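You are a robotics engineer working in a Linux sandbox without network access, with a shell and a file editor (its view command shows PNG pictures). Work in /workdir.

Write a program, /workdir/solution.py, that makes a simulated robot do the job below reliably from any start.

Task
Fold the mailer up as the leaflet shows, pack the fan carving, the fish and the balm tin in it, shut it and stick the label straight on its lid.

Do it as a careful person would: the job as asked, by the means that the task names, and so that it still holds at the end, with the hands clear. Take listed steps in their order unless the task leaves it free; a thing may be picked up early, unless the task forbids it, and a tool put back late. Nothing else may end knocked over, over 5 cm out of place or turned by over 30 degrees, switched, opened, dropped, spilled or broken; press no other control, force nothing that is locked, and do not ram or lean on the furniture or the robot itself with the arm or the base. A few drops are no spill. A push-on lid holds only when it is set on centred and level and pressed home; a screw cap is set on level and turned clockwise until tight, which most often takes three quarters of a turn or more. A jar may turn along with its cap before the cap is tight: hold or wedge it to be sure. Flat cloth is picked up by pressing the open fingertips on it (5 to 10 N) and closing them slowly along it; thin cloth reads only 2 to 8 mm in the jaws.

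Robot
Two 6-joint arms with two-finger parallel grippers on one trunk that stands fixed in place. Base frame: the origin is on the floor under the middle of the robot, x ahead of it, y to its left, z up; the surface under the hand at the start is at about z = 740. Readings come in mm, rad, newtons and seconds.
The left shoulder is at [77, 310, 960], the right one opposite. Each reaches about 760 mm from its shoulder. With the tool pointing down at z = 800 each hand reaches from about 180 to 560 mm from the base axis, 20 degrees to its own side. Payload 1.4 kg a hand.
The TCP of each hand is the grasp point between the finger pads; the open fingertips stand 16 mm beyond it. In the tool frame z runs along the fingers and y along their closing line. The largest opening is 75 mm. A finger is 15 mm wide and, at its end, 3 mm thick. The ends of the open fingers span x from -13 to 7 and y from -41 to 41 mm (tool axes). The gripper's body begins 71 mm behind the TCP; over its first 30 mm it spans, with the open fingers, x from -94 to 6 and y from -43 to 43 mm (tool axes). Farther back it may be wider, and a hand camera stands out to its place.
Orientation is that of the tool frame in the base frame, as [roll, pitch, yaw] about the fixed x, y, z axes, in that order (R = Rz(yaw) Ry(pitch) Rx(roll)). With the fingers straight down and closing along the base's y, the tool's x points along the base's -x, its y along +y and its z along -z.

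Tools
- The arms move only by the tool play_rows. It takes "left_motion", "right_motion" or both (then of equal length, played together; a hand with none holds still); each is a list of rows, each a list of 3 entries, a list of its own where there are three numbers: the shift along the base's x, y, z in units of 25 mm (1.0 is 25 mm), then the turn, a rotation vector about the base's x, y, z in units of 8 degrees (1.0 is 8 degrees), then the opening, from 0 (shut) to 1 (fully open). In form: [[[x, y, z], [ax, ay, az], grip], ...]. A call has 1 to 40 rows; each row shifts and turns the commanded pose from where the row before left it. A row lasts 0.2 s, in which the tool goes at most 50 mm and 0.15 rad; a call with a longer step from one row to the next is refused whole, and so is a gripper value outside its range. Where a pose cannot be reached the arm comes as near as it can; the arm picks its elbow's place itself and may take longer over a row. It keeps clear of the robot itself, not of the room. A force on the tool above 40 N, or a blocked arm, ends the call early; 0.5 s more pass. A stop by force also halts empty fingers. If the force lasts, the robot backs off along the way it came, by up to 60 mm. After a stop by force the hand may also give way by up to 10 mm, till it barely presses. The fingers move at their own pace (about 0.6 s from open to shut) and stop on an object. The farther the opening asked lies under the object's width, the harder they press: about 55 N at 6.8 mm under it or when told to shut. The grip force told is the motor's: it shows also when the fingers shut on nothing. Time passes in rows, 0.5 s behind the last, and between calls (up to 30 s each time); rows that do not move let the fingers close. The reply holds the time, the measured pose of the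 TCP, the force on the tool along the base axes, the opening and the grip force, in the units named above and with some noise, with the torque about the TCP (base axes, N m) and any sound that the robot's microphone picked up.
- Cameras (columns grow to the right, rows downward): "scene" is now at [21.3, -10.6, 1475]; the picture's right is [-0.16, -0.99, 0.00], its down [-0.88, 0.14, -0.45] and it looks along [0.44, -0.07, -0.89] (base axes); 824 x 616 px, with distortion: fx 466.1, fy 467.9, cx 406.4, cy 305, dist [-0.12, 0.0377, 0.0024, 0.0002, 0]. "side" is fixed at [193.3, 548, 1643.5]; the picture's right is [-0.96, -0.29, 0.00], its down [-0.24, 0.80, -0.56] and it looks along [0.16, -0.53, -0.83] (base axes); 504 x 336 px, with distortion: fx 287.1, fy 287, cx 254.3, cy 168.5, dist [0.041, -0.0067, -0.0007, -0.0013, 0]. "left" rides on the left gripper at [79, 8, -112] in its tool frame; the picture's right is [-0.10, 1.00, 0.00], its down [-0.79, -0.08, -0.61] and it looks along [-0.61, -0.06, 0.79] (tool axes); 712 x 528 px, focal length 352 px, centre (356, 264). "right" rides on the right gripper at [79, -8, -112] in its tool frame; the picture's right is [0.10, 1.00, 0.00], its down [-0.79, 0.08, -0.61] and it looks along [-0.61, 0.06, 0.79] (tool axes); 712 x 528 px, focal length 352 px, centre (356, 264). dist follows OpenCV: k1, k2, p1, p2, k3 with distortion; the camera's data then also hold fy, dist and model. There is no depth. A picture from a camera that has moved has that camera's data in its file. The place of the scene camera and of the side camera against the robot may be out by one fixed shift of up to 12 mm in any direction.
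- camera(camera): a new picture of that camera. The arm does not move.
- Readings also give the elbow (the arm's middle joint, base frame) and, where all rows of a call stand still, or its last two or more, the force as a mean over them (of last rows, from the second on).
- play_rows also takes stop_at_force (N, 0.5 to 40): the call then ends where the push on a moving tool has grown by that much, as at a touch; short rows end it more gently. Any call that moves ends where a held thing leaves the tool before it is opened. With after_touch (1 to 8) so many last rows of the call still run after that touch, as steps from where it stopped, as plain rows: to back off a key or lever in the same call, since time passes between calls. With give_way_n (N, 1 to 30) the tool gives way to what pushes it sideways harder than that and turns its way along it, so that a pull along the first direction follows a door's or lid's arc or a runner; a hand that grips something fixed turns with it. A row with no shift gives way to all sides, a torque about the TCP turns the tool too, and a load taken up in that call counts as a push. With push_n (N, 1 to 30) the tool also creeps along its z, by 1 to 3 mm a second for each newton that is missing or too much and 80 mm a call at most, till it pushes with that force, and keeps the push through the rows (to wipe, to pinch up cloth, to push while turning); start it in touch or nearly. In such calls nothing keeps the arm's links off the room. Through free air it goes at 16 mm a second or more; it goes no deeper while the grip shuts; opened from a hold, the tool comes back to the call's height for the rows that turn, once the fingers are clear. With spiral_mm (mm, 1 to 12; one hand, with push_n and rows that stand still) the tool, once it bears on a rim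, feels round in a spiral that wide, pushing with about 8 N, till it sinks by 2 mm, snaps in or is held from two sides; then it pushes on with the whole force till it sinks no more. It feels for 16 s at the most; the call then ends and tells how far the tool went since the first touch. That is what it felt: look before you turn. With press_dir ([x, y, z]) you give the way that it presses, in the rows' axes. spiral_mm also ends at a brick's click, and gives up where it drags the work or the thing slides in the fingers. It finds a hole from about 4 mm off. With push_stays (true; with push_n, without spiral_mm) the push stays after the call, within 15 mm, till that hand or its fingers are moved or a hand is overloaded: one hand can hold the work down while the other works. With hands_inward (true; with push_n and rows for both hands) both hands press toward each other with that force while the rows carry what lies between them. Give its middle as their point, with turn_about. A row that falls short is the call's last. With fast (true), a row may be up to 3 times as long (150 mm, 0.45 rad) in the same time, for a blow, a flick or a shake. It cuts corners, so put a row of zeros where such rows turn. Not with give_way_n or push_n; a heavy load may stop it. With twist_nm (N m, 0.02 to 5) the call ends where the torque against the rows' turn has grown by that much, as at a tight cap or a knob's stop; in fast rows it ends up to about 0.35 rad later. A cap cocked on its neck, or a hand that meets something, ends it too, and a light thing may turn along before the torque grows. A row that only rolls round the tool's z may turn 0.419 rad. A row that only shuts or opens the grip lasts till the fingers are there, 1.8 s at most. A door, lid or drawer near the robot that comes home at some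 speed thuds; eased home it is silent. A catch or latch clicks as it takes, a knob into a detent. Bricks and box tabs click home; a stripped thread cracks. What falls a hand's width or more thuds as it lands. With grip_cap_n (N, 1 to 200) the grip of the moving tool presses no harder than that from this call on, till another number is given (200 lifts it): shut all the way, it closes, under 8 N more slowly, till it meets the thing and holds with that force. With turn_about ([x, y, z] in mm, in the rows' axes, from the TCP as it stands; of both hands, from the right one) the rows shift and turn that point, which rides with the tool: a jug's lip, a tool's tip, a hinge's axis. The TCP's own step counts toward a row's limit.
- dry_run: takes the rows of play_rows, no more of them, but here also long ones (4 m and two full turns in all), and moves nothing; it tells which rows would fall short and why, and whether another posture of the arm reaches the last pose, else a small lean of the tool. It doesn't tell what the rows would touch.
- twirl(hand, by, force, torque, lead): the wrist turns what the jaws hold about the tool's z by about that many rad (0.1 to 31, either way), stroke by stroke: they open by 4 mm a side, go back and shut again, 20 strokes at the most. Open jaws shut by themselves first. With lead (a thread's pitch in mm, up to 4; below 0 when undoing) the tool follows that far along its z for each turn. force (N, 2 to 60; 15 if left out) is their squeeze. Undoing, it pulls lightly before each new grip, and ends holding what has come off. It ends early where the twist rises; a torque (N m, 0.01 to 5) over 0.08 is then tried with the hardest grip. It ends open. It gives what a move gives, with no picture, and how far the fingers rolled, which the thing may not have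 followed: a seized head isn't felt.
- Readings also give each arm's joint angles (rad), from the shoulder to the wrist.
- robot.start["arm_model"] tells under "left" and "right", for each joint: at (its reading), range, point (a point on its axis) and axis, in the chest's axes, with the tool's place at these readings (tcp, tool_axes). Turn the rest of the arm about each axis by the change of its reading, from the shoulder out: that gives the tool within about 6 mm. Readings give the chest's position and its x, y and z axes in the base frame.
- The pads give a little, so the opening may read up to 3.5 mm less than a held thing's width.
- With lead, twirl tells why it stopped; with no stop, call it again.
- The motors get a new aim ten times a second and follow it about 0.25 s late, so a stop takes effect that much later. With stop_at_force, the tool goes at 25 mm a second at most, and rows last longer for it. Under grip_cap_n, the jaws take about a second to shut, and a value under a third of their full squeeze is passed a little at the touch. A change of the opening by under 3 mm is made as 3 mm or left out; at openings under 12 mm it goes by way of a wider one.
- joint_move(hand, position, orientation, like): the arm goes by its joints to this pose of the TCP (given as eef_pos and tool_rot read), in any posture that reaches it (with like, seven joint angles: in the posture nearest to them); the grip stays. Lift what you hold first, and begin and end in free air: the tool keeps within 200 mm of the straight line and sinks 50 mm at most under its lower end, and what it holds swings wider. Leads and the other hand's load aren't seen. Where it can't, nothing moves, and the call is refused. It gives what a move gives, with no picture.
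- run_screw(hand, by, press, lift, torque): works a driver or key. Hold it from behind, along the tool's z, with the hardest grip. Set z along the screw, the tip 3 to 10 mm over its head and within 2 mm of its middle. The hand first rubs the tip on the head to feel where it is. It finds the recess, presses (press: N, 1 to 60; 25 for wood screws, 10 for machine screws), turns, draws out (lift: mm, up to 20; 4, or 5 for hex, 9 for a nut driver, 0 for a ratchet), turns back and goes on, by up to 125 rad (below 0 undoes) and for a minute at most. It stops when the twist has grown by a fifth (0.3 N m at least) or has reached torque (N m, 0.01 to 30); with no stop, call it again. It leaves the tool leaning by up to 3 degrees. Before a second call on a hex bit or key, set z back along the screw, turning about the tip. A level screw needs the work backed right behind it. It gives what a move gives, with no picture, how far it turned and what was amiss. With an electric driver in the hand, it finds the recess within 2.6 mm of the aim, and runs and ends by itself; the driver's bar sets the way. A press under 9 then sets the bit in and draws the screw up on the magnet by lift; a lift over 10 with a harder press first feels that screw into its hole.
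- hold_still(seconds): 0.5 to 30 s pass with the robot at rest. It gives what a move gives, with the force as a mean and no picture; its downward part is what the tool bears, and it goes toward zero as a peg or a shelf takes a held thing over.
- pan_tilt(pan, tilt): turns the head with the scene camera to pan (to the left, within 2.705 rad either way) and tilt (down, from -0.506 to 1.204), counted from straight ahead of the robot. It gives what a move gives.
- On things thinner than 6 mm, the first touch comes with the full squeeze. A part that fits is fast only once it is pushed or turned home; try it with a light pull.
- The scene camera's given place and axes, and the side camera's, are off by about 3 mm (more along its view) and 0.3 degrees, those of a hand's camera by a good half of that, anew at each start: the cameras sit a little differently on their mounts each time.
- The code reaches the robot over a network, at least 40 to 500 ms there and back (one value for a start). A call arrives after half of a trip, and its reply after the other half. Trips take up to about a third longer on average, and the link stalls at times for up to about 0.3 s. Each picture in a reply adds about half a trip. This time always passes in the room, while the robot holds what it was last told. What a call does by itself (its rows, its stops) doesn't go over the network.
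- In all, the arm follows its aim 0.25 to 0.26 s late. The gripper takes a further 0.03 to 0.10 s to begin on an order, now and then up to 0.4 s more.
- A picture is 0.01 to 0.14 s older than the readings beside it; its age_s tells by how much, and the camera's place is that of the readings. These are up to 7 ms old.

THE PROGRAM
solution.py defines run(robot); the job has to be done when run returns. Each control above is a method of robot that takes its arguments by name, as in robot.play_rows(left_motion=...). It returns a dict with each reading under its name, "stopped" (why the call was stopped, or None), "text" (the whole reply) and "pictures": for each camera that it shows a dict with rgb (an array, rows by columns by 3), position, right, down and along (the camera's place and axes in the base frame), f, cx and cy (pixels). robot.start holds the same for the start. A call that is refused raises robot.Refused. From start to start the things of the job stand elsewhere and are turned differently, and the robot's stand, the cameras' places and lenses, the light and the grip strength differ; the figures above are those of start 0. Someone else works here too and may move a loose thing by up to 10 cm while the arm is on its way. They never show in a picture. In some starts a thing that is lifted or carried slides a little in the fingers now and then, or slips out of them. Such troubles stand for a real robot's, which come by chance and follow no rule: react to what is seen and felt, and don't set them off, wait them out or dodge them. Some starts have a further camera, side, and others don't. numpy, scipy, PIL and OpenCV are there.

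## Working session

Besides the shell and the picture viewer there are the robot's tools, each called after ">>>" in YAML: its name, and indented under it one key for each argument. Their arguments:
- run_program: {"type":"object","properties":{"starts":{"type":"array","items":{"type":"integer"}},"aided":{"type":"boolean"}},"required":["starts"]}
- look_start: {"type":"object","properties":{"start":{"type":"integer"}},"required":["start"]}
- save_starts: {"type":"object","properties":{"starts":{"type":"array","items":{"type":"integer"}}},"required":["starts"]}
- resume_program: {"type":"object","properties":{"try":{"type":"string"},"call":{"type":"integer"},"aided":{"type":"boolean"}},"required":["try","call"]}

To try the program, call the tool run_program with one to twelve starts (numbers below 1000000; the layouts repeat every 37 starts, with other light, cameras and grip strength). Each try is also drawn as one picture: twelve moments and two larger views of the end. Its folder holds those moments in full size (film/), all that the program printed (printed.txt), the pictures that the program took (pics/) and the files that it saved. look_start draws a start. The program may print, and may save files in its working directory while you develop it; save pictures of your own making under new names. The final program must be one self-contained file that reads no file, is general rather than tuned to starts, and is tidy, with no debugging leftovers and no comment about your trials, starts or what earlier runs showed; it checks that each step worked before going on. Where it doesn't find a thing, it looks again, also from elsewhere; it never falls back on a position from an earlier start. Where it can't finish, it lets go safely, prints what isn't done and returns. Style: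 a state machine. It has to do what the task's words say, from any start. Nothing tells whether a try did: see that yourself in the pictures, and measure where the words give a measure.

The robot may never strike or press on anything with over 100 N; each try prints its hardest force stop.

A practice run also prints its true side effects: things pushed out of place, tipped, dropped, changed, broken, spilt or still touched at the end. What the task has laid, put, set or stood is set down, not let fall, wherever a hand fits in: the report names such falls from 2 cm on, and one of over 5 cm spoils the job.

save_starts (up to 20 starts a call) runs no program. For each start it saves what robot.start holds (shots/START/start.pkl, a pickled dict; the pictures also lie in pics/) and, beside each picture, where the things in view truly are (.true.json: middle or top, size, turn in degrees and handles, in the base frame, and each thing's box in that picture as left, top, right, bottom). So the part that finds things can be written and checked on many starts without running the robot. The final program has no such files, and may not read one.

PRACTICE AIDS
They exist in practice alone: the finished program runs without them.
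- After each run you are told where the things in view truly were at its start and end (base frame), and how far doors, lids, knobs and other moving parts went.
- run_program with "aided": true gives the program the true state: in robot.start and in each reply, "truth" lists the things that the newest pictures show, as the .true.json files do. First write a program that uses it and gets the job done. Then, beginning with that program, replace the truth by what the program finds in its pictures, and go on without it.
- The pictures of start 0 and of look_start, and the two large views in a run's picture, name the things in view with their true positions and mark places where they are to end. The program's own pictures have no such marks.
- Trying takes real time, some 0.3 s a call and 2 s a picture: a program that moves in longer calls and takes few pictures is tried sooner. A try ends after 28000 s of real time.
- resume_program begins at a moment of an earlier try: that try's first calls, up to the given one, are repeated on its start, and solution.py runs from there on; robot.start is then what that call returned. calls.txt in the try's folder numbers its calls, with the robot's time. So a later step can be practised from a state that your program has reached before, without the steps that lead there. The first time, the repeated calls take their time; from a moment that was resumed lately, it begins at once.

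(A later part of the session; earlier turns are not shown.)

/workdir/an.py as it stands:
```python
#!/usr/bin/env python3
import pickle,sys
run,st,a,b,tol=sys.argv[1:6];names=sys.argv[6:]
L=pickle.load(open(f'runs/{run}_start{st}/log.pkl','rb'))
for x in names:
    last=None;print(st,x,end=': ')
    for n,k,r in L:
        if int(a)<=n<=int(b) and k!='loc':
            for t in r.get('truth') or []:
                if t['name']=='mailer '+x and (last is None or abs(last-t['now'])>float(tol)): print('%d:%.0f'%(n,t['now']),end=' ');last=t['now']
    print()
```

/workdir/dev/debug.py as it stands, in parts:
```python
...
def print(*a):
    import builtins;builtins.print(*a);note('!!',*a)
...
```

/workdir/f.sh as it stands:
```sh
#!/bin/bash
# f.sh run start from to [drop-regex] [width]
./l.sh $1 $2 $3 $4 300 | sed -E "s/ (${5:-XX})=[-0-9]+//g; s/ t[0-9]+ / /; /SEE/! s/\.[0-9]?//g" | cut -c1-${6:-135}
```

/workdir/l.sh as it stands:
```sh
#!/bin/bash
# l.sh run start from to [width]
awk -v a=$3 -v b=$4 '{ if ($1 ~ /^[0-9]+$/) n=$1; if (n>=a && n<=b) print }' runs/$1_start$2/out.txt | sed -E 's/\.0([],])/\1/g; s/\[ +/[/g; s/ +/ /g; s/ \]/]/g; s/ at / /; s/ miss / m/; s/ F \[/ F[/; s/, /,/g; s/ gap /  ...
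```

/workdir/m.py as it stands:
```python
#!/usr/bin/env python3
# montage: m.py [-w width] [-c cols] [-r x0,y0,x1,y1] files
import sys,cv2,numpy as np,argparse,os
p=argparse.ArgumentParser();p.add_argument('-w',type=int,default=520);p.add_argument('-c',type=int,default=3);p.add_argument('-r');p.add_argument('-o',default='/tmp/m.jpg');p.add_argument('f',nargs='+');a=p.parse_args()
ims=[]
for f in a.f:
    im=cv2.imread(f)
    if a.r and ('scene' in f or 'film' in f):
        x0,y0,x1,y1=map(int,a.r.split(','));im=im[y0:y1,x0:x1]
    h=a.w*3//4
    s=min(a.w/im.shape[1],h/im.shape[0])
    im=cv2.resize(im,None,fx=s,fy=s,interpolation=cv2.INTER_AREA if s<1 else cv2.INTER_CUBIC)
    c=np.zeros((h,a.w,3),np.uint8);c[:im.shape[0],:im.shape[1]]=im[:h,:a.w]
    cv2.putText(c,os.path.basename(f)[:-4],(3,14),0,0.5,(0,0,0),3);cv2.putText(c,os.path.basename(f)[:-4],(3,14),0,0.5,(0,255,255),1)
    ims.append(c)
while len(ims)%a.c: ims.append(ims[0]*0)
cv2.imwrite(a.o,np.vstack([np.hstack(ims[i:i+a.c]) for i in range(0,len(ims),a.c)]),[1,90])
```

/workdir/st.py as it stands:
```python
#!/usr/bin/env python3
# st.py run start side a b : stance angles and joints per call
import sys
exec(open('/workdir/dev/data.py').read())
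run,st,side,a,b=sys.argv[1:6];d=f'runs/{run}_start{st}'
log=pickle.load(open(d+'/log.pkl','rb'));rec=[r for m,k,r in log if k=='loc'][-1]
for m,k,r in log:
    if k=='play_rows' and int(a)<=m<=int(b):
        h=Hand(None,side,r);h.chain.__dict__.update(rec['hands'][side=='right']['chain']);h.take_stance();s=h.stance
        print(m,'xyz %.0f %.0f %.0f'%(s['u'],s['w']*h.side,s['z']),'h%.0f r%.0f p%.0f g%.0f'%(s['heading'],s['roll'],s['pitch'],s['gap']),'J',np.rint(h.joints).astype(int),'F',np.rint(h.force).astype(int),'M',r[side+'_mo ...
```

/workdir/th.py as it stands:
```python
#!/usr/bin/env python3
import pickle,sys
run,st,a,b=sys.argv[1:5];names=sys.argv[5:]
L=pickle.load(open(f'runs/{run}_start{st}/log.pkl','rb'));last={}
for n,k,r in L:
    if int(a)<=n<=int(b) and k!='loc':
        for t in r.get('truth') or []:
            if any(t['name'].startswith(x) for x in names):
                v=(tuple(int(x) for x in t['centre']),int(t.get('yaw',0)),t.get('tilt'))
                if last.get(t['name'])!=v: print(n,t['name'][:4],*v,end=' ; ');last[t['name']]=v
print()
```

```bash
cd /workdir && for d in runs/084_start*; do echo -n "${d#runs/084_start}: "; grep -E " lay l " $d/out.txt | awk '{a[NR]=$0} END{for(i=1;i<=NR;i++){ if (a[i] ~ /at \[ *-?[0-9.]+ +2[45][0-9]/) print a[i-2]}}' | sed -E 's/.* at (\[[^]]*\]) miss (\[[^]]*\]).*/\1m\2/; s/\.[0-9]?//g; s/ +/ /g' | tr '\n' ' '; grep THING $d/out.txt | grep -v label | sed -E 's/.*\[ *-?[0-9.]+ +(-?[0-9]+)[.0-9 ]*\] yaw.*/\1/' | tr '\n' ' '; ./an.py 084 ${d#runs/084_start} 0 2000 1000 x >/dev/null; grep press_lid $d/out.txt | tail -1 | grep -oE "(Lw|Rw|L)=[0-9]+" | tr '\n' ' '; echo; done
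```

```text
1: [ 6 -37 6]m[1 1 2] [14 13 7]m[0 0 0] [ 1 49 4]m[0 0 3] -39 9 48 Rw=103 
17: [ 6 -39 10]m[ 1 -0 1] [14 14 4]m[0 1 2] [ 0 50 10]m[-0 0 1] -40 9 49 Rw=103 
18: [ 7 -37 7]m[2 1 3] [15 11 9]m[ 1 -1 2] [ 0 48 4]m[-0 -1 3] -40 9 49 Rw=103 
19: [ 6 -37 8]m[1 1 1] [15 15 5]m[1 2 3] [ 1 50 4]m[0 1 3] -45 10 50 L=92 Rw=123 
22: [ 5 -34 13]m[0 1 2] [13 16 12]m[-0 0 1] [ 0 55 13]m[-0 3 2] -34 18 51 L=51 Rw=103 
27: [ 5 -38 3 ]m[0 0 4 ] [14 16 -1]m[0 3 4] [ 1 50 0]m[0 1 3] -39 9 48 L=91 Rw=103 
29: [ 6 -39 8]m[ 1 -0 1] [13 18 16]m[-0 0 2] [ 0 48 4]m[-0 -0 2] -39 9 48 Rw=103 
36: [ 3 -39 8]m[-1 -0 1] [14 13 7 ]m[0 0 3 ] [ 0 47 4]m[-0 -1 5] -43 9 50 Rw=103 
40: 
5: [ 5 -37 8]m[0 1 2] [15 15 5]m[1 2 3] [ 1 50 5]m[0 1 1] -45 9 48 Rw=103 
58: [ 5 -38 9]m[0 0 2] [15 13 6]m[1 0 2] [ 0 50 4]m[-0 1 3] -48 8 50 Lw=98 Rw=109 
63: [ 7 -40 10]m[ 2 -1 3] [14 13 11]m[0 0 4] [ 1 47 6]m[ 0 -1 2] -40 7 46 Rw=103 
```

```bash
cd /workdir && ./f.sh 084 40 375 471 XX 190
```

```text
375 raise_front_wall l [-59 58 38] m[0 -2 -1] F[3 -4 1] p1 g2 | [366,-147,742] -91 0 B=42 F=88 Lbe=88 Lfe=90 Rbe=91 Rfe=91
== saved 375 -> pin_ears t362
376 LOC 373 -154 -1 moved [1 1] err [-0 0 0] [36] 
378 pin_ears r [66 96 47] m[0 1 -0] F[6 0 -1] p7 g2 | [366,-147,742] -91 0 B=43 F=89 Lbe=88 Lfe=90 Rbe=91 Rfe=91
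380 turn_back_wall r [45 95 44] m[-1 0 2] F[5 0 -2] p32 g2 | [365,-146,744] -91 2 B=66 F=90 Lbe=88 Lfe=90 Rbe=91 Rfe=91
382 pin_front_ear r [29 95 33] m[-2 0 1] F[-0 -0 9] p48 g2 | [365,-146,742] -91 0 B=85 F=89 Lbe=88 Lfe=90 Rbe=91 Rfe=91
384 pin_front_ear r [28 95 32] m[-3 0 -0] F[1 -2 7] p52 g2 | [366,-146,742] -90 0 B=88 F=88 Lbe=88 Lfe=90 Rbe=91 Rfe=91
386 pin_front_ear r [27 95 31] m[-4 0 -0] F[-2 -2 10] p54 g2 | [366,-146,742] -90 0 B=91 F=88 Lbe=88 Lfe=90 Rbe=91 Rfe=91
388 pin_front_ear r [27 95 31] m[-3 0 -0] F[1 0 9] p57 g2 | [367,-145,742] -90 0 B=92 F=88 Lbe=88 Lfe=90 Rbe=91 Rfe=91
390 pin_front_ear r [28 95 33] m[-2 0 1] F[-2 0 21] p59 g2 | [367,-145,743] -90 1 B=91 F=89 Lbe=88 Lfe=90 Rbe=91 Rfe=91 Ro=1
392 pin_ears l [-58 58 38] m[0 -1 -1] F[-0 0 -2] p2 g24 | [367,-145,743] -90 1 B=91 F=89 Lbe=88 Lfe=90 Rbe=91 Rfe=91 Ro=1
393 LOC 373 -155 0 moved [0 -0] err [-0 -1 -0] [47] 
394 FIT front=88/89;
396 pin_ears l [-58 58 38] m[1 -1 -1] F[2 -3 -2] p2 g40 | [367,-145,743] -90 1 B=91 F=89 Lbe=88 Lfe=90 Rbe=91 Rfe=91 Ro=1
398 pin_ears l [-60 147 126] m[-0 -2 -3] F[3 -3 0] p1 g0 | [367,-145,743] -90 1 B=91 F=89 Lfe=90 Rbe=91 Rfe=91 Ri=34 Ro=1
399 LOC 373 -155 0 moved [0 0] err [-1 -1 -0] [47] 
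399 FIT front=88/89;
== saved 399 -> lock_left_side t378
401 lift_side* l [-15 270 113] m[-0 -2 -1] F[4 -1 -1] p14 g70 | [367,-145,743] -90 1 B=91 F=89 Li=30 Rbe=91 Rfe=91 Ri=34 Ro=1
 NEAR 403 left tray 10 step 8/14 finger
403 lift_side l [-14 202 39] m[0 -1 -1] F[1 1 -3] p14 g70 | [367,-145,743] -90 1 B=91 Lfe=90 Li=43 Lo=6 Lt=6 Rbe=91 Rfe=91 Ro=1
405 lift_side l [-13 202 38] m[2 -2 -2] F[-1 -1 1] p15 g2 | [367,-146,743] -90 1 B=91 Li=42 Lo=7 Lt=6 Rbe=91 Rfe=92 Ri=34 Ro=1
407 lift_side l [-18 101 121] m[-3 -0 -3] F[4 -2 -0] p27 g2 | [364,-144,745] -88 2 B=90 Lfe=90 Li=19 Lo=82 Rbe=93 Rfe=94 Ro=1
409 lift_side l [-17 101 120] m[-2 0 -3] F[2 -6 0] p28 g40 | [364,-144,744] -88 2 B=90 Lfe=90 Li=32 Lo=67 Lt=3 Rbe=93 Rfe=94 Ro=1
411 lift_side l [-16 233 146] m[-1 -1 -4] F[2 -1 0] p31 g40 | [364,-144,744] -88 2 B=90 F=89 Li=30 Rbe=93 Rfe=94 Ri=34 Ro=1
412 LOC 371 -155 2 moved [-1 -0] err [-0 -2 -0] [46] 
412 FIT left outer=38/67?;
414 roll_side* l [-4 228 151] m[0 -1 -3] F[-1 -0 1] p24 g30 | [364,-144,744] -88 1 B=90 F=89 Li=30 Rbe=93 Rfe=94 Ri=34 Ro=1
416 roll_side l [5 63 100] m[0 -1 -2] F[-3 7 4] p44 g60 | [366,-145,743] -89 1 Lbe=90 Lfe=90 Li=53 Lo=90 Lt=10 Rbe=92 Rfe=92 Ro=1
 NEAR 418 left card 8 step 19/24 finger left inner
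418 roll_side l [9 67 34] m[4 -0 1] F[-1 1 4] p43 g33 | [367,-146,743] -89 1 F=89 Lbe=90 Lfe=90 Li=137 Lo=90 Lt=11 Rbe=92 Rfe=91 Ro=1
 STOP 420 stopped in row 4 (left hand): the held thing left the tool; the commanded pose is now the measured one
 STOP 422 stopped in row 8 (right hand): the force on the tool passed its limit 40 N (the readings are from after the stop); the commanded pose is now the measured one
422 lock_side l [17 77 26] m[12 9 -5] F[-0 0 0] p41 g23 | [369,-148,743] -90 1 Lbe=90 Lfe=90 Li=130 Lo=90 Lt=33 Rbe=92 Rfe=91 Ro=1
!! Setback in lock_left_side: stopped in row 8 (right hand): the force on the tool passed its limit 40 N (the readings are from after the stop); the commanded pose is now the measured one
== saved 422 -> recover t414
424 let_go l [386 -65 27] m[0 -0 -0] F[2 -4 -0] p42 g39 | [368,-148,743] -90 2 Lbe=90 Lfe=90 Li=127 Lo=90 Lt=29 Rbe=92 Rfe=91 Ro=1
426 let_go l [385 -64 147] m[-1 0 -2] F[0 -1 -1] p41 g39 | [368,-147,744] -90 2 B=90 Li=74 Lt=18 Rbe=92 Rfe=91 Ro=1
428 let_go l [385 75 149] m[-0 1 -0] F[3 -4 1] p41 g39 | [368,-147,743] -90 2 B=90 F=86 Lt=18 Rbe=92 Rfe=91 Ri=34 Ro=1
430 let_go r [401 250 40] m[-2 -1 2] F[-0 -0 0] p60 g18 | [375,-145,741] -83 0 B=40 F=67 Li=74 Lt=18 Rbe=92 Rfe=86 Ri=34
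432 let_go r [403 248 152] m[0 -3 2] F[0 -1 -2] p60 g18 | [376,-145,741] -82 0 F=51 Lbe=89 Li=74 Lo=50 Lt=18 Rbe=92 Rfe=87 Ri=34
434 let_go r [400 393 149] m[-2 1 -0] F[-2 1 -1] p60 g18 | [376,-145,741] -82 0 Lbe=89 Lfe=89 Li=74 Lo=50 Lt=18 Rfe=87 Ri=34
436 recover* l [299 451 180] m[-0 1 0] F[-3 -3 -1] p-0 g39 | [376,-145,741] -82 0 B=40 F=51 Rbe=92 Rfe=87 Ri=34
438 recover* r [297 449 180] m[-2 -0 0] F[-4 2 -2] p-0 g18 | [376,-145,741] -82 0 F=51 Rbe=92 Rfe=87 Ri=34
441 overviews* l [370 261 219] m[0 1 -0] F[1 0 -1] p0 g74 | [376,-145,741] -82 0 Lbe=89 Lfe=89 Li=74 Lo=50 Lt=18 Rfe=87 Ri=34
444 overviews* l [298 449 177] m[-1 -0 -2] F[3 1 0] p-1 g74 | [376,-145,741] -82 0 F=51 Rbe=92 Rfe=87 Ri=34
446 overviews* r [366 259 219] m[-3 -0 -0] F[-2 2 -2] p9 g74 | [376,-145,741] -82 0 F=51 Rbe=92 Rfe=87 Ri=34
449 overviews* r [298 449 180] m[-1 -0 0] F[3 -2 1] p-0 g74 | [376,-145,741] -82 0 F=51 Rbe=92 Rfe=87 Ri=34
!! Setback in recover: the mailer is not in sight
== saved 449 -> recover t467
452 overviews* l [370 260 222] m[0 0 2] F[4 -2 2] p1 g74 | [376,-145,741] -82 0 Lbe=89 Lfe=89 Li=74 Lo=50 Lt=18 Rfe=87 Ri=34
455 overviews* l [298 450 177] m[-1 0 -2] F[0 0 1] p-1 g74 | [376,-145,741] -82 0 F=51 Rbe=92 Rfe=87 Ri=34
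457 overviews* r [367 260 220] m[-2 0 0] F[-2 3 -2] p8 g74 | [376,-145,741] -82 0 F=51 Rbe=92 Rfe=87 Ri=34
460 overviews* r [298 449 179] m[-1 -0 -0] F[3 -2 1] p-0 g74 | [376,-145,741] -82 0 F=51 Rbe=92 Rfe=87 Ri=34
!! Setback in recover: the mailer is not in sight
== saved 460 -> recover t504
463 overviews* l [369 260 220] m[-0 0 0] F[2 -1 -1] p1 g74 | [376,-145,741] -82 0 Lbe=89 Lfe=89 Li=74 Lo=50 Lt=18 Rfe=87 Ri=34
466 overviews* l [298 449 178] m[-1 -0 -1] F[-3 -2 -1] p-1 g74 | [376,-145,741] -82 0 F=51 Rbe=92 Rfe=87 Ri=34
468 overviews* r [368 260 221] m[-1 0 1] F[-3 3 -1] p8 g74 | [376,-145,741] -82 0 F=51 Rbe=92 Rfe=87 Ri=34
471 overviews* r [300 449 180] m[0 -0 0] F[3 -2 0] p-0 g74 | [376,-145,741] -82 0 F=51 Rbe=92 Rfe=87 Ri=34
!! Setback in recover: the mailer is not in sight
== saved 471 -> recover t540
!! too many
```

```bash
cd /workdir && ./st.py 084 40 right 386 424; cat dev/v4.py; ./m.py -w 500 -c 3 runs/084_start40/c439_scene.png runs/084_start40/c442_left.png runs/084_start40/c447_right.png
```

```text
386 xyz 399 -250 31 h-1 r-0 p54 g2 J [ 16  22  69 -51 -13   9] F [-3 -2 10] M [0.22, -0.15, 0.01]
388 xyz 400 -250 31 h-1 r0 p57 g2 J [ 16  25  70 -57 -14   8] F [ 2  1 10] M [0.16, 0.71, -0.05]
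390 xyz 401 -250 34 h-1 r0 p59 g2 J [ 16  27  72 -64 -15   8] F [-2  0 21] M [0.04, 2.26, -0.23]
392 xyz 401 -250 34 h-1 r0 p59 g2 J [ 16  27  72 -64 -15   8] F [-4  1 18] M [-0.01, 1.53, -0.09]
396 xyz 401 -250 34 h-1 r0 p59 g2 J [ 16  27  72 -64 -14   8] F [-2  0 18] M [0.0, 1.42, -0.08]
398 xyz 401 -250 34 h-1 r0 p60 g2 J [ 16  27  72 -64 -14   8] F [-3 -1 16] M [0.14, 1.27, 0.0]
401 xyz 401 -250 34 h-1 r0 p60 g2 J [ 16  27  72 -64 -14   8] F [-2 -1 15] M [0.03, 1.22, 0.0]
403 xyz 401 -250 34 h-1 r0 p60 g2 J [ 16  27  72 -64 -14   8] F [-1  0 14] M [0.1, 1.16, -0.03]
405 xyz 401 -251 34 h-1 r-0 p60 g2 J [ 16  27  72 -64 -15   8] F [-2 -1 15] M [0.1, 1.4, -0.09]
407 xyz 402 -249 35 h-0 r1 p60 g2 J [ 16  28  72 -65 -14   8] F [-5 -1 13] M [0.18, 0.13, -0.01]
409 xyz 402 -249 35 h-0 r1 p60 g2 J [ 16  27  72 -65 -14   8] F [-2  1 13] M [-0.03, 1.02, -0.24]
411 xyz 402 -249 35 h-0 r1 p60 g2 J [ 16  28  72 -65 -14   8] F [-2  2 14] M [-0.02, 1.07, -0.16]
414 xyz 402 -249 35 h-0 r0 p60 g2 J [ 16  28  72 -65 -14   8] F [-2  0 14] M [-0.04, 1.11, -0.12]
416 xyz 402 -250 35 h-1 r0 p60 g2 J [ 16  27  72 -65 -15   8] F [-1  1 12] M [-0.13, 1.13, -0.44]
418 xyz 402 -251 35 h-1 r0 p60 g2 J [ 16  27  72 -64 -15   8] F [-1  0 14] M [-0.02, 1.31, -0.16]
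420 xyz 403 -254 36 h-2 r0 p60 g2 J [ 16  27  72 -65 -16   9] F [-1  0  6] M [-0.17, 1.35, -0.38]
422 xyz 404 -253 36 h-2 r0 p60 g2 J [ 16  28  72 -65 -15   8] F [-3  0  5] M [-0.05, 1.02, -0.19]
424 xyz 403 -253 37 h-2 r0 p60 g2 J [ 16  27  72 -64 -15   8] F [ 2  0 -4] M [0.04, 0.11, -0.04]
exec(open('/workdir/dev/data.py').read())
cv2.setNumThreads(1)
rng=np.random.default_rng(0)
G={'raise_back':[['back']],'raise_front':[['back']],'pin_ears':[['back']],'lock_left_side':[['left outer','left inner']],'lock_right_side':[['right outer','right inner']],'pack':[['right outer','right inner']],'check_packing':[['left outer','left inner']],'crease_lid':[['lid','tuck']]}
for d in sys.argv[1:]:
    last=None;o=[]
    for r in records(d):
        tag=r['tag'] if r['tag']!='recover' else last;last=tag
        if tag not in G: continue
        t=time.time();v=view_of(r);T=Frame(*r['box']);A={n:r['all'].get(n,0) if n in r['now'] or n.endswith(('ear','wing')) else r['folds'][n] for n in PANELS}
        names=G[tag][0]
        for n in names:
            if 'inner' in n: A[n]=r['all'].get(n,0)+r['all'].get(n.replace('inner','top'),0);A[n.replace('inner','top')]=0
            else: A[n]=r['all'].get(n,0)
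        b=T.moved(*rng.uniform(-1,1,3)*[25,25,7]);E=Edges(v,b)
        try: E.locate({**A,**{n:np.nan for n in names+['front']*('back' in names)}})
        except Failed: o.append('\n  LOST')
        b=E.frame
        if 'inner' in names[-1]:
            s=names[0].split()[0]
            H=[{s+' outer':90,s+' top':85,s+' inner':95}]+[{s+' outer':a,s+' top':max(0,c-40)/2,s+' inner':c-max(0,c-40)/2} for a in range(0,70,5) for c in range(20,150,8)]
            sc=[E.score({**A,**h}) for h in H];h=H[int(np.argmax(sc))];f={names[0]:h[s+' outer'],names[1]:h[s+' top']+h[s+' inner']};x='m%.0f'%(sc[0]-max(sc[1:]))
        else: f=fit_hinges([E],{**A,**{n:0 for n in names}},{n:np.arange(0,CREASED[n.split()[-1]][2],1.5*len(names)**2) for n in names});x=''
        o.append('%d%s'%(r['n'],'' if b.near(T,5,2) else '!LOC%.0f'%np.linalg.norm(b.origin-T.origin))+':'+','.join('%.0f/%.0f%s'%(f[n],A[n],'?'*(n not in r['now'])) for n in names)+x)
    print(d[-7:],*o)
```

View /tmp/m.jpg

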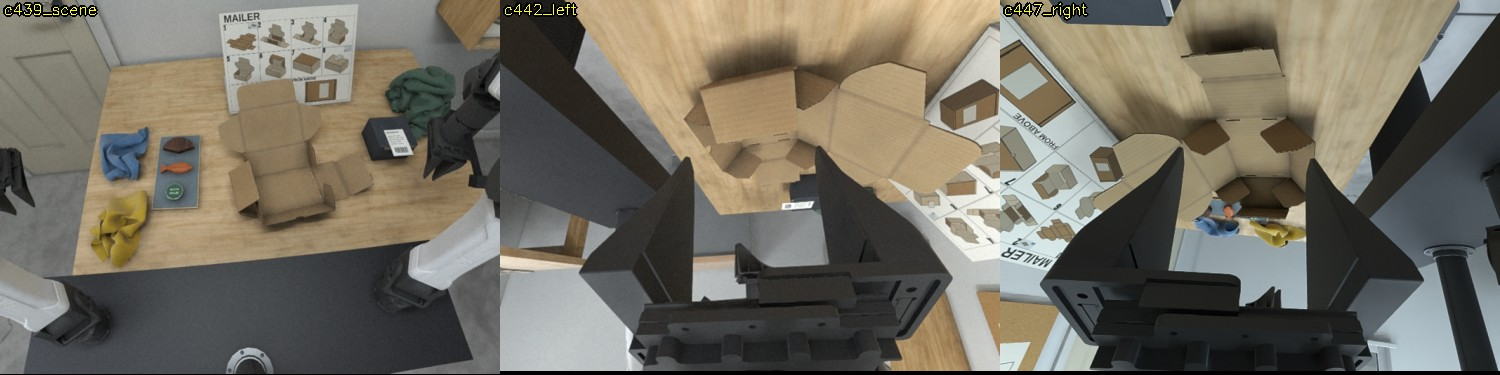

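```bash
cd /workdir && ./f.sh 084 1 847 872 "B|F|Lbe|Lfe|Li|Lo|Lt|L|Ri|Ro|Rt|Rbe|Rfe" 120; ./f.sh 084 5 791 825 "B|F|Lbe|Lfe|Li|Lo|Lt|L|Ri|Ro|Rt|Rbe|Rfe" 150; ./st.py 084 5 right 793 803;  ./m.py -w 500 -c 3 -r 200,100,700,450 runs/084_start1/c849_scene.png runs/084_start1/c862_scene.png runs/084_start27/c895_scene.png
```

```text
848 shut_lid* r [299 448 179] m[-0 -1 -0] F[-3 3 -1] p-0 g69 | [339,-5,741] -91 0
849 LOC 350 2 -2 moved [0 3] err [-0 2 -0] [43] 
849 FIT lid=92/91?;
== saved 849 -> stick_label t903
850 SEE label 0.81 524 -385 -1 err [-0.8 -0.9 0.] 
852 stick_label* r [-72 -0 117] m[-2 -0 -2] F[0 -0 -0] p55 g15 | [339,-5,741] -91 0 Rw=103
853 SEE label 0.70 529 -378 -1 err [4.2 6.6 0.] 
 NEAR 855 right feeder 7 step 7/8 finger
 NEAR 855 right label 1 step 7/8 finger
855 take_label r [-34 0 76] m[-0 0 0] F[-2 -1 3] p62 g15 | [339,-5,741] -91 0 Rw=103
 NEAR 857 right feeder 7 step 0/4 finger
 NEAR 857 right label -2 step 0/4 finger
857 take_label r [-30 1 85] m[2 1 3] F[-1 0 -4] p63 g0 | [339,-5,741] -91 0 Rw=103
 NEAR 859 right feeder 10 step 0/16 finger
 NEAR 859 right label 4 step 0/16 finger
859 take_label r [-22 0 172] m[1 0 2] F[-0 0 -4] p63 g0 | [339,-5,741] -91 0 Rw=103
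861 stick_label* r [-15 -1 162] m[-0 -1 -2] F[0 -4 0] p60 g0 | [339,-5,741] -91 0 Rw=103 T=88
862 LOC 350 2 -2 moved [0 0] err [-0 2 -0] [15,16] 
!! Setback in stick_label: the mailer is not in sight
== saved 862 -> recover t922
864 let_go r [334 15 162] m[-0 -0 -0] F[0 -4 1] p60 g16 | [339,-5,741] -91 0 Rw=103 T=88
866 let_go r [333 16 231] m[-0 -0 -1] F[-0 0 -2] p60 g16 | [339,-5,741] -91 0 Rw=103 T=88
868 let_go r [334 156 231] m[0 0 -1] F[-0 2 1] p60 g16 | [339,-5,741] -91 0 Rw=103 T=88
870 recover* r [299 449 178] m[-0 -0 -1] F[-4 3 -2] p-0 g16 | [339,-5,741] -91 0
871 FIT
== saved 871 -> stick_label t937
872 SEE label 0.37 133 -418 -30 err [31.9 -175.9 79.5] 
792 shut_lid* r [298 448 177] m[-1 -1 -2] F[-5 2 -1] p-1 g70 | [352,7,741] -88 0
793 LOC 354 8 2 moved [3 1] err [-0 -0 -0] [43] 
793 FIT lid=92/91?;
== saved 793 -> stick_label t1077
794 SEE label 0.79 416 -332 2 err [-0.6 -1.7 0.5] 
796 stick_label* r [-72 -0 116] m[-2 -0 -3] F[2 -1 0] p46 g16 | [352,7,741] -88 0 Rw=103
797 SEE label 0.74 419 -333 2 err [1.4 -2.1 0.5] 
 NEAR 799 right label -1 step 7/8 finger
799 take_label r [-38 -0 71] m[-4 -0 -4] F[-1 -2 3] p48 g16 | [352,7,741] -88 0 Rw=103
 NEAR 801 right label 1 step 0/4 finger
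 STOP 801 stopped in row 3 (right hand): the force on the tool passed its limit 43 N (the readings are from after the stop); the commanded pose is now
801 take_label r [-24 2 90] m[9 2 14] F[2 -1 1] p53 g0 | [352,7,741] -88 0 Rw=103
!! Setback in stick_label: stopped in row 3 (right hand): the force on the tool passed its limit 43 N (the readings are from after the stop); the comm
== saved 801 -> recover t1089
 NEAR 803 right label 9 step 0/4 finger
803 let_go r [385 336 80] m[-8 0 -9] F[2 0 -3] p50 g16 | [352,7,741] -88 0 Rw=103
805 let_go r [386 337 153] m[-6 1 -7] F[0 1 -2] p51 g16 | [352,7,741] -88 0 Rw=103
807 let_go r [383 451 148] m[-10 1 -12] F[-1 2 -0] p50 g16 | [352,7,741] -88 0
809 recover* r [291 448 170] m[-8 -1 -9] F[-3 2 -1] p1 g16 | [352,7,741] -88 0
810 FIT
== saved 810 -> stick_label t1103
811 SEE label 0.78 426 -336 -2 err [0.5 -1.7 0.] 
813 stick_label* r [-81 0 108] m[-11 0 -11] F[3 -1 0] p46 g16 | [352,7,741] -88 0 Rw=103
814 SEE label 0.54 429 -337 -2 err [3. -2.2 0.5] 
 NEAR 816 right feeder 9 step 7/8 finger
 NEAR 816 right label -2 step 6/8 finger
816 take_label r [-47 0 60] m[-13 0 -15] F[-1 1 2] p49 g16 | [352,7,741] -88 0 Rw=103
 NEAR 818 right feeder 6 step 0/4 finger
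 NEAR 818 right label 0 step 0/4 finger
818 take_label r [-42 -0 70] m[-10 -0 -11] F[0 0 -3] p51 g0 | [352,7,741] -88 0 Rw=103
 NEAR 820 right label 11 step 0/16 finger
820 take_label r [-31 -1 162] m[-7 -1 -8] F[1 0 -2] p60 g0 | [352,7,741] -88 0 Rw=103
822 stick_label* r [-25 -2 152] m[-10 -2 -12] F[0 -5 0] p57 g0 | [352,7,741] -88 0 Lw=99 Rw=103 T=88
823 LOC 357 9 1 moved [2 0] err [2 0 -0] [35] 
823 SEE label 0.00 388 -10 19 err [-49.8 323.5 21.4] 
!! Setback in stick_label: the label is not in the fingers
== saved 823 -> recover t1125
825 let_go r [320 10 140] m[-9 -0 -11] F[0 -5 1] p54 g16 | [352,7,741] -88 0 Lw=99 Rw=103 T=88
796 xyz 344 -335 117 h92 r-46 p-0 g16 J [  2 -31  81  -7   0 -91] F [ 2 -1  0] M [0.05, 0.1, -0.03]
799 xyz 380 -335 72 h93 r-48 p-1 g16 J [  2   5  81 -46   0 -92] F [-1 -2  3] M [0.02, 0.08, 0.07]
801 xyz 394 -336 90 h93 r-53 p-2 g0 J [  2   4  81 -49  -1 -92] F [ 2 -1  2] M [0.13, -0.06, 0.04]
803 xyz 386 -337 81 h93 r-50 p-2 g16 J [  2   4  81 -46  -1 -92] F [ 2  0 -4] M [-0.04, -0.06, 0.01]
```

View /tmp/m.jpg

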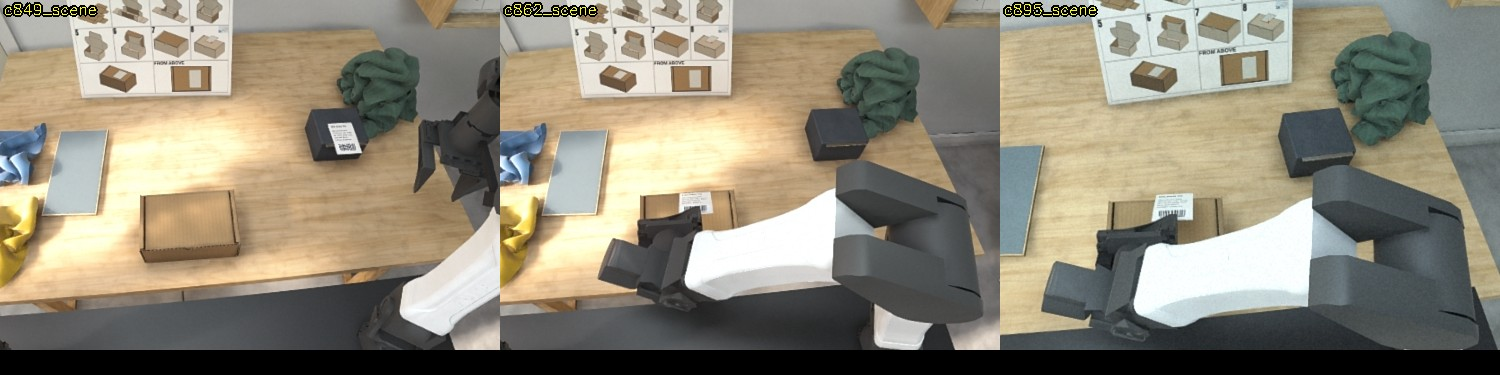

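```bash
cd /workdir && grep -h STOP runs/084_start5/out.txt | tail -1; for s in 58 19 17 18 29 36 63; do echo "-- $s"; grep -E "take_label|SEE label|STOP.*limit" runs/084_start$s/out.txt | head -7| sed -E 's/\|.*//; s/ +/ /g' | cut -c1-110; done; ./th.py 084 58 868 900 label; ./th.py 084 5 796 822 label; ./th.py 084 1 850 872 label
```

```text
  STOP 801 stopped in row 3 (right hand): the force on the tool passed its limit at 43 N (the readings are from after the stop); the commanded pose is now the measured one
-- 58
869 SEE label 0.90 at 409 -342 -2 err [ 1. -0.4 0.5] 
872 SEE label 0.83 at 413 -341 -2 err [5. 0.6 0.5] 
874 take_label r t972 at [-36.7 1.1 72.3] miss [-2.7 1.1 -3.7] F [0.3 0.8 3.5] p55 gap 15.6 
 STOP 876 stopped in row 2 (right hand): the force on the tool passed its limit at 40 N (the readings are from
876 take_label r t973 at [-31.2 1.7 86.3] miss [ 2.8 1.7 10.3] F [-2.9 1.4 3.8] p58 gap 0.3 
886 SEE label 0.91 at 413 -342 -2 err [ 1. -0.5 0. ] 
889 SEE label 0.85 at 416 -341 -2 err [3.5 0.5 0. ] 
-- 19
952 SEE label 0.85 at 408 -267 13 err [ 2.2 -0.5 0. ] 
955 SEE label 0.87 at 409 -263 14 err [3.7 3. 0.5] 
957 take_label r t1065 at [-33.3 1.4 74.6] miss [ 0.7 1.4 -1.4] F [-0.9 -1.1 2.9] p51 gap 16.2 
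959 take_label r t1067 at [-25.8 3.5 88.2] miss [6.2 3.5 6.2] F [ 2.4 0.6 -1.6] p53 gap 0.5 
961 take_label r t1071 at [-20.3 2.9 173.7] miss [3.7 2.9 3.7] F [-0.1 0.1 -2.3] p63 gap 0.5 
964 SEE label 0.56 at 361 21 0 err [-10. 0.3 0.1] 
1001 SEE label 0.87 at 363 13 0 err [-0.2 0.3 0.2] 
-- 17
863 SEE label 0.78 at 519 -388 5 err [ 0.9 -2. 0. ] 
866 SEE label 0.75 at 518 -380 6 err [0.9 6. 1. ] 
868 take_label r t932 at [-33.6 2.8 77.2] miss [0.4 2.8 1.2] F [-2.3 -0.1 3. ] p62 gap 15.7 
870 take_label r t933 at [-30. 3.1 85.9] miss [2. 3.1 3.9] F [-0.3 0.5 -3.6] p63 gap 0.3 
872 take_label r t937 at [-22.6 2.1 173.1] miss [1.4 2.1 3.1] F [-0.1 -0.7 -3.4] p62 gap 0.3 
875 SEE label 0.58 at 357 -19 -2 err [-6.7 0.1 0.5] 
912 SEE label 0.82 at 355 -20 -2 err [-0.4 -0.5 0.8] 
-- 18
790 SEE label 0.86 at 508 -396 -0 err [ 0.1 -0.6 -0.5] 
793 SEE label 0.81 at 506 -392 0 err [-1.4 3.4 0.5] 
795 take_label r t941 at [-33.2 1.1 76.4] miss [0.8 1.1 0.4] F [-1.5 -0.8 3.4] p62 gap 15.7 
797 take_label r t942 at [-30.3 1.8 85. ] miss [1.7 1.8 3. ] F [ 0.1 -0.7 -5.6] p63 gap 0.3 
799 take_label r t947 at [-23. 2.6 172.1] miss [1. 2.6 2.1] F [ 0.4 0. -3.5] p63 gap 0.3 
802 SEE label 0.58 at 372 -43 -2 err [-4.2 -0.8 -0.2] 
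839 SEE label 0.88 at 369 -43 -3 err [-0.5 -0.6 0.2] 
-- 29
 STOP 528 stopped in row 3 (right hand): the force on the tool passed its limit at 43 N (the readings are from
835 SEE label 0.87 at 458 -486 -1 err [ 1.3 -0.4 -1. ] 
838 SEE label 0.74 at 463 -485 0 err [6.3 1. 0.5] 
840 take_label r t902 at [-36.2 3.7 72.1] miss [-2.2 3.7 -3.9] F [-2.2 0.2 3.3] p62 gap 15.8 
842 take_label r t903 at [-30. 6.9 88.2] miss [2. 6.9 6.2] F [-2.3 -0.4 -1.4] p64 gap 0.8 
844 take_label r t907 at [-25.3 3.6 168.3] miss [-1.3 3.6 -1.7] F [ 0.3 0.2 -2.1] p63 gap 0.6 
847 SEE label 0.57 at 360 -61 -0 err [-10. 1.6 -0.5] 
-- 36
823 SEE label 0.85 at 518 -388 0 err [ 2. -0.4 0.5] 
826 SEE label 0.73 at 526 -381 2 err [9.9 6.2 1.5] 
828 take_label r t839 at [-32.3 1.6 76.6] miss [1.7 1.6 0.6] F [-1.8 -1.7 2. ] p62 gap 15.7 
830 take_label r t840 at [-29.1 1.9 83.4] miss [2.9 1.9 1.4] F [-0.3 -0.8 -2.5] p63 gap 0.3 
832 take_label r t844 at [-23.7 1.3 170.7] miss [0.3 1.3 0.7] F [-0.6 -0.5 -4.3] p63 gap 0.3 
835 SEE label 0.58 at 354 -20 -1 err [-9.6 -0.2 0.6] 
872 SEE label 0.89 at 352 -20 -2 err [-0.8 -0.9 1. ] 
-- 63
812 SEE label 0.88 at 508 -451 -0 err [ 0.6 -1. -0.5] 
815 SEE label 0.80 at 513 -446 -0 err [ 5.2 4.5 -0.5] 
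817 take_label r t1009 at [-32.6 -0. 74.1] miss [ 1.4 -0. -1.9] F [-2. 0.6 3. ] p62 gap 15.8 
819 take_label r t1011 at [-28.3 1.2 85.2] miss [3.7 1.2 3.2] F [ 0.9 -1.6 -4.9] p63 gap 0.3 
821 take_label r t1016 at [-23.5 0.2 169.5] miss [ 0.5 0.2 -0.5] F [ 0.7 -1.4 -2.9] p62 gap 0.3 
824 SEE label 0.60 at 364 -61 -2 err [-8.3 -1.2 -0.6] 
861 SEE label 0.91 at 362 -64 -4 err [-0.8 -1.4 -0.7] 
868 labe (410, -343, 815) -93 0 ; 868 labe (448, -345, 777) -93 0 ; 876 labe (416, -343, 823) -92 0 ; 876 labe (449, -345, 777) -92 0 ; 878 labe (414, -343, 820) -92 8 ; 880 labe (414, -343, 815) -92 0 ; 893 labe (417, -343, 823) -91 0 ; 895 labe (417, -342, 895) -91 31 ; 897 labe (355, -2, 880) -88 39 ; 898 labe (355, -3, 880) -88 39 ; 900 labe (350, -3, 828) -89 5 ; 
796 labe (413, -333, 815) -88 0 ; 796 labe (451, -332, 777) -88 0 ; 801 labe (425, -337, 825) -92 3 ; 803 labe (422, -337, 816) -92 3 ; 
850 labe (514, -388, 815) -91 0 ; 850 labe (552, -388, 777) -91 0 ; 857 labe (518, -389, 822) -91 0 ; 859 labe (519, -388, 898) -91 31 ; 861 labe (336, -21, 885) -92 37 ; 864 labe (318, -19, 870) -88 80 ; 866 labe (317, -19, 940) -88 78 ; 868 labe (319, -160, 945) -88 78 ; 870 labe (299, -454, 899) 160 90 ; 871 labe (299, -453, 899) 160 91 ; 
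```

```bash
cd /workdir && python3 - <<'E'
import re,glob,numpy as np
for d in sorted(glob.glob('runs/084_*')):
    for side in 'lr':
        segs=[[]]
        for l in open(d+'/out.txt'):
            if 'STOP' in l: segs.append([])
            m=re.match(r'(\d+) (\w+)\* (.) .*miss \[([^]]*)\]',l)
            if m and m[3]==side and m[2] not in('drag','slide_box','raise_back'):
                segs[-1].append([float(x) for x in m[4].split()])
        print(d[13:],side,' | '.join('%d %s ±%.1f'%(len(s),np.round(np.mean(s,0)).astype(int).tolist(),np.std(s,0).max()) for s in segs if s))
E
```

```text
t1 l 9 [0, 1, 0] ±1.1 | 1 [0, 0, -1] ±0.0 | 4 [-1, 0, 0] ±0.6 | 8 [0, 0, -1] ±0.8
t1 r 6 [-1, 0, 0] ±1.0 | 2 [-1, 0, -3] ±0.3 | 1 [0, 0, -1] ±0.0 | 15 [-1, 0, -1] ±1.2
t17 l 10 [0, 1, 0] ±0.8 | 12 [-1, 0, 0] ±0.9
t17 r 8 [0, 0, 0] ±0.7 | 9 [-1, 0, 0] ±0.8
t18 l 9 [0, 1, -1] ±1.2 | 1 [-2, 1, 0] ±0.0 | 12 [0, 0, 0] ±1.1
t18 r 6 [0, 0, 0] ±0.8 | 2 [-1, 0, -2] ±0.6 | 9 [-1, 0, -1] ±1.2
t19 l 10 [0, 1, 0] ±0.6 | 12 [0, 1, 0] ±0.7
t19 r 8 [-1, 0, 0] ±0.9 | 11 [0, 1, -1] ±1.2
t22 l 9 [0, 0, -1] ±0.7 | 1 [-1, 4, 1] ±0.0 | 14 [-2, 0, 0] ±0.9
t22 r 6 [-1, 0, 0] ±0.9 | 2 [-2, 0, -3] ±0.3 | 11 [0, 1, -1] ±1.0
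t27 l 9 [0, 0, 0] ±1.0 | 1 [4, -2, 3] ±0.0 | 10 [0, 1, 0] ±1.1
t27 r 6 [0, 0, 0] ±1.2 | 2 [0, 1, -2] ±2.5 | 18 [0, 1, 0] ±1.3
t29 l 11 [0, 0, 0] ±1.4 | 1 [0, 0, 1] ±0.0 | 13 [-1, 0, -1] ±1.7
t29 r 7 [0, 1, 1] ±1.0 | 2 [-1, 1, -3] ±0.8 | 10 [-4, 2, -6] ±1.0
t36 l 10 [-1, -1, -2] ±1.3 | 14 [-1, -1, 1] ±1.6
t36 r 8 [-1, 0, -1] ±1.1 | 9 [-1, 1, -1] ±1.0
t40 l 10 [0, -1, -1] ±1.4 | 7 [-1, 1, -1] ±1.6
t40 r 6 [0, 0, 1] ±0.8 | 7 [-2, 0, 0] ±1.0
t5 l 7 [0, -1, 0] ±0.7 | 5 [-1, 0, -2] ±0.7 | 10 [0, 1, 0] ±1.0
t5 r 6 [0, 1, 0] ±0.8 | 2 [0, -1, 1] ±1.1 | 9 [-2, -1, -2] ±1.1 | 6 [-10, -1, -12] ±1.3
t58 l 9 [-1, 1, -1] ±1.0 | 1 [0, -1, 0] ±0.0 | 10 [-1, 0, -1] ±1.1 | 2 [-1, 1, -1] ±0.5
t58 r 6 [0, 0, 0] ±0.6 | 2 [-1, 1, -2] ±0.2 | 7 [-1, 1, -1] ±0.9 | 4 [-2, -1, -5] ±0.9
t63 l 9 [0, 0, 0] ±1.0 | 1 [-1, 0, 0] ±0.0 | 12 [-1, -1, 0] ±0.9
t63 r 6 [0, 1, 0] ±0.8 | 2 [-1, 1, -2] ±1.1 | 9 [-1, 0, -1] ±1.1
```

```bash
cd /workdir && D="B|F|Lbe|Lfe|Li|Lo|Lt|L|Rbe|Rfe"; ./f.sh 084 29 508 545 "$D" 130; echo; ./f.sh 084 1 598 621 "$D|Ri|Ro|Rt" 90; ./th.py 084 1 596 640 fish fan balm; echo; grep -n "Setback" runs/084_start36/out.txt | cut -c1-100
```

```text
508 LOC 377 -81 -1 moved [-0 -0] err [-0 0 0] [44] 
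508 FIT right outer=32/65?;
510 roll_side* r [-5 236 152] m[-0 0 -2] F[-3 2 0] p22 g30 | [378,-82,745] -90 3 Ri=31 Rt=1
512 roll_side r [1 65 100] m[-3 1 -2] F[-0 -2 3] p43 g60 | [379,-81,744] -90 2 Ri=56 Ro=90 Rt=10
 NEAR 514 right card 8 step 18/24 finger right inner
514 roll_side r [6 66 32] m[1 -1 0] F[-0 0 4] p43 g33 | [379,-79,743] -89 2 Ri=141 Ro=90 Rt=10
 STOP 516 stopped in row 4 (right hand): the held thing left the tool; the commanded pose is now the measured one
520 lock_side r [17 87 24] m[-3 -2 -1] F[-4 0 2] p42 g22 | [381,-78,742] -88 0 Ri=129 Ro=90 Rt=36
 NEAR 522 right card 8 step 0/4 finger right top
522 squeeze_side r [16 94 23] m[-4 -0 -1] F[0 2 0] p42 g8 | [380,-78,742] -89 0 Ri=123 Ro=90 Rt=56
 NEAR 524 right card 8 step 0/3 finger right outer
524 press_side r [15 94 23] m[-5 -0 -1] F[0 3 -0] p42 g9 sq 5 | [380,-79,742] -89 0 Ri=121 Ro=90 Rt=58
 SOUND 526 {'heard': 'click,click'}
526 press_side r [13 95 13] m[-7 0 -4] F[-6 0 30] p41 g9 sq 4 | [381,-78,742] -88 0 Ri=100 Ro=90 Rt=81
 STOP 528 stopped in row 3 (right hand): the force on the tool passed its limit 43 N (the readings are from after the stop); the c
528 press_side r [17 94 18] m[-3 -0 0] F[-8 -1 22] p42 g9 sq 4 | [381,-78,742] -88 0 Ri=98 Ro=90 Rt=83
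!! Setback in lock_right_side: stopped in row 3 (right hand): the force on the tool passed its limit 43 N (the readings are from a
== saved 528 -> recover t567
530 let_go l [351 18 39] m[0 -0 -0] F[0 0 0] p18 g24 | [381,-78,742] -88 0 Ri=97 Ro=90 Rt=83
532 let_go l [351 19 148] m[0 0 -1] F[0 -0 -1] p18 g24 | [381,-78,742] -88 0 Ri=97 Ro=90 Rt=83
534 let_go l [348 158 148] m[-3 -0 -2] F[3 -2 0] p17 g24 | [381,-78,742] -88 0 Ri=97 Ro=90 Rt=83
536 let_go r [398 172 19] m[3 -3 1] F[-7 -1 16] p43 g25 | [383,-79,747] -88 3 Ri=97 Ro=90 Rt=83
538 let_go r [392 176 143] m[-1 1 -6] F[0 -1 -2] p41 g25 | [383,-80,741] -88 0 Ri=97 Ro=90 Rt=82
540 let_go r [392 317 145] m[-2 2 -4] F[-3 0 -0] p41 g25 | [383,-80,741] -88 0 Ri=97 Ro=90 Rt=82
542 recover* l [299 450 179] m[-0 0 -0] F[-1 -1 -0] p0 g24 | [383,-80,741] -88 0 Ri=97 Ro=90 Rt=82
544 recover* r [296 451 174] m[-4 1 -5] F[-4 1 -1] p-1 g25 | [383,-80,741] -88 0 Ri=97 Ro=90 Rt=82
545 FIT right outer=90/90; right inner=95/97;
== saved 545 -> pack t589

599 lay l [5 -38 7] m[0 0 1] F[-3 5 3] p32 g53 | [339,-49,741] -90 0
601 lay l [6 -37 6] m[1 1 2] F[-1 2 7] p33 g53 | [339,-49,741] -90 0
603 lay l [7 -39 8] m[2 -0 4] F[0 -0 0] p33 g60 | [339,-49,741] -90 0
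605 lay l [-9 250 99] m[-1 0 -0] F[1 0 0] p32 g60 | [339,-49,741] -90 0
607 hover* l [-10 24 81] m[-0 -0 1] F[-0 -0 1] p-2 g60 | [339,-49,741] -90 0
608 SEE fish 0.31 545 269 -4 err [-0.4 3.1 -0.5] 
610 straddle l [-1 -18 40] m[-1 -0 -0] F[-4 -0 0] p-3 g60 | [339,-49,741] -90 0
611 SEE fish 0.21 546 267 -4 err [1. 1.1 -0.5] 
 NEAR 613 left tray 12 step 2/3 finger
613 touch_down l [-1 -18 19] m[-1 -0 -0] F[-7 -0 1] p-3 g60 | [339,-49,741] -90 0
 NEAR 615 left tray 4 step 2/3 finger
615 touch_down l [0 -18 14] m[0 -0 1] F[-0 0 2] p-3 g60 | [339,-49,741] -90 0
 NEAR 617 left tray 8 step 0/6 finger
 STOP 617 stopped in row 5 (left hand): the held thing left the tool; the commanded pose i
619 pick l [-1 -19 21] m[-1 -2 5] F[-6 0 10] p-3 g0 | [339,-49,741] -90 0
621 pick l [-0 -17 57] m[-0 -0 -2] F[1 0 -3] p-3 g0 | [339,-49,741] -90 0
!! Setback in pack: the fish is not between the fingers
== saved 621 -> recover t651
597 fan  (353, -84, 754) -22 3 ; 597 fish (533, 262, 757) -94 0 ; 597 balm (453, 266, 757) -94 0 ; 599 fan  (353, -85, 752) -22 3 ; 603 fan  (354, -85, 751) -22 0 ; 617 fish (531, 259, 757) -100 0 ; 621 fish (531, 259, 757) -99 0 ; 

348:!! Setback in pack: the balm tin is not between the fingers
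```

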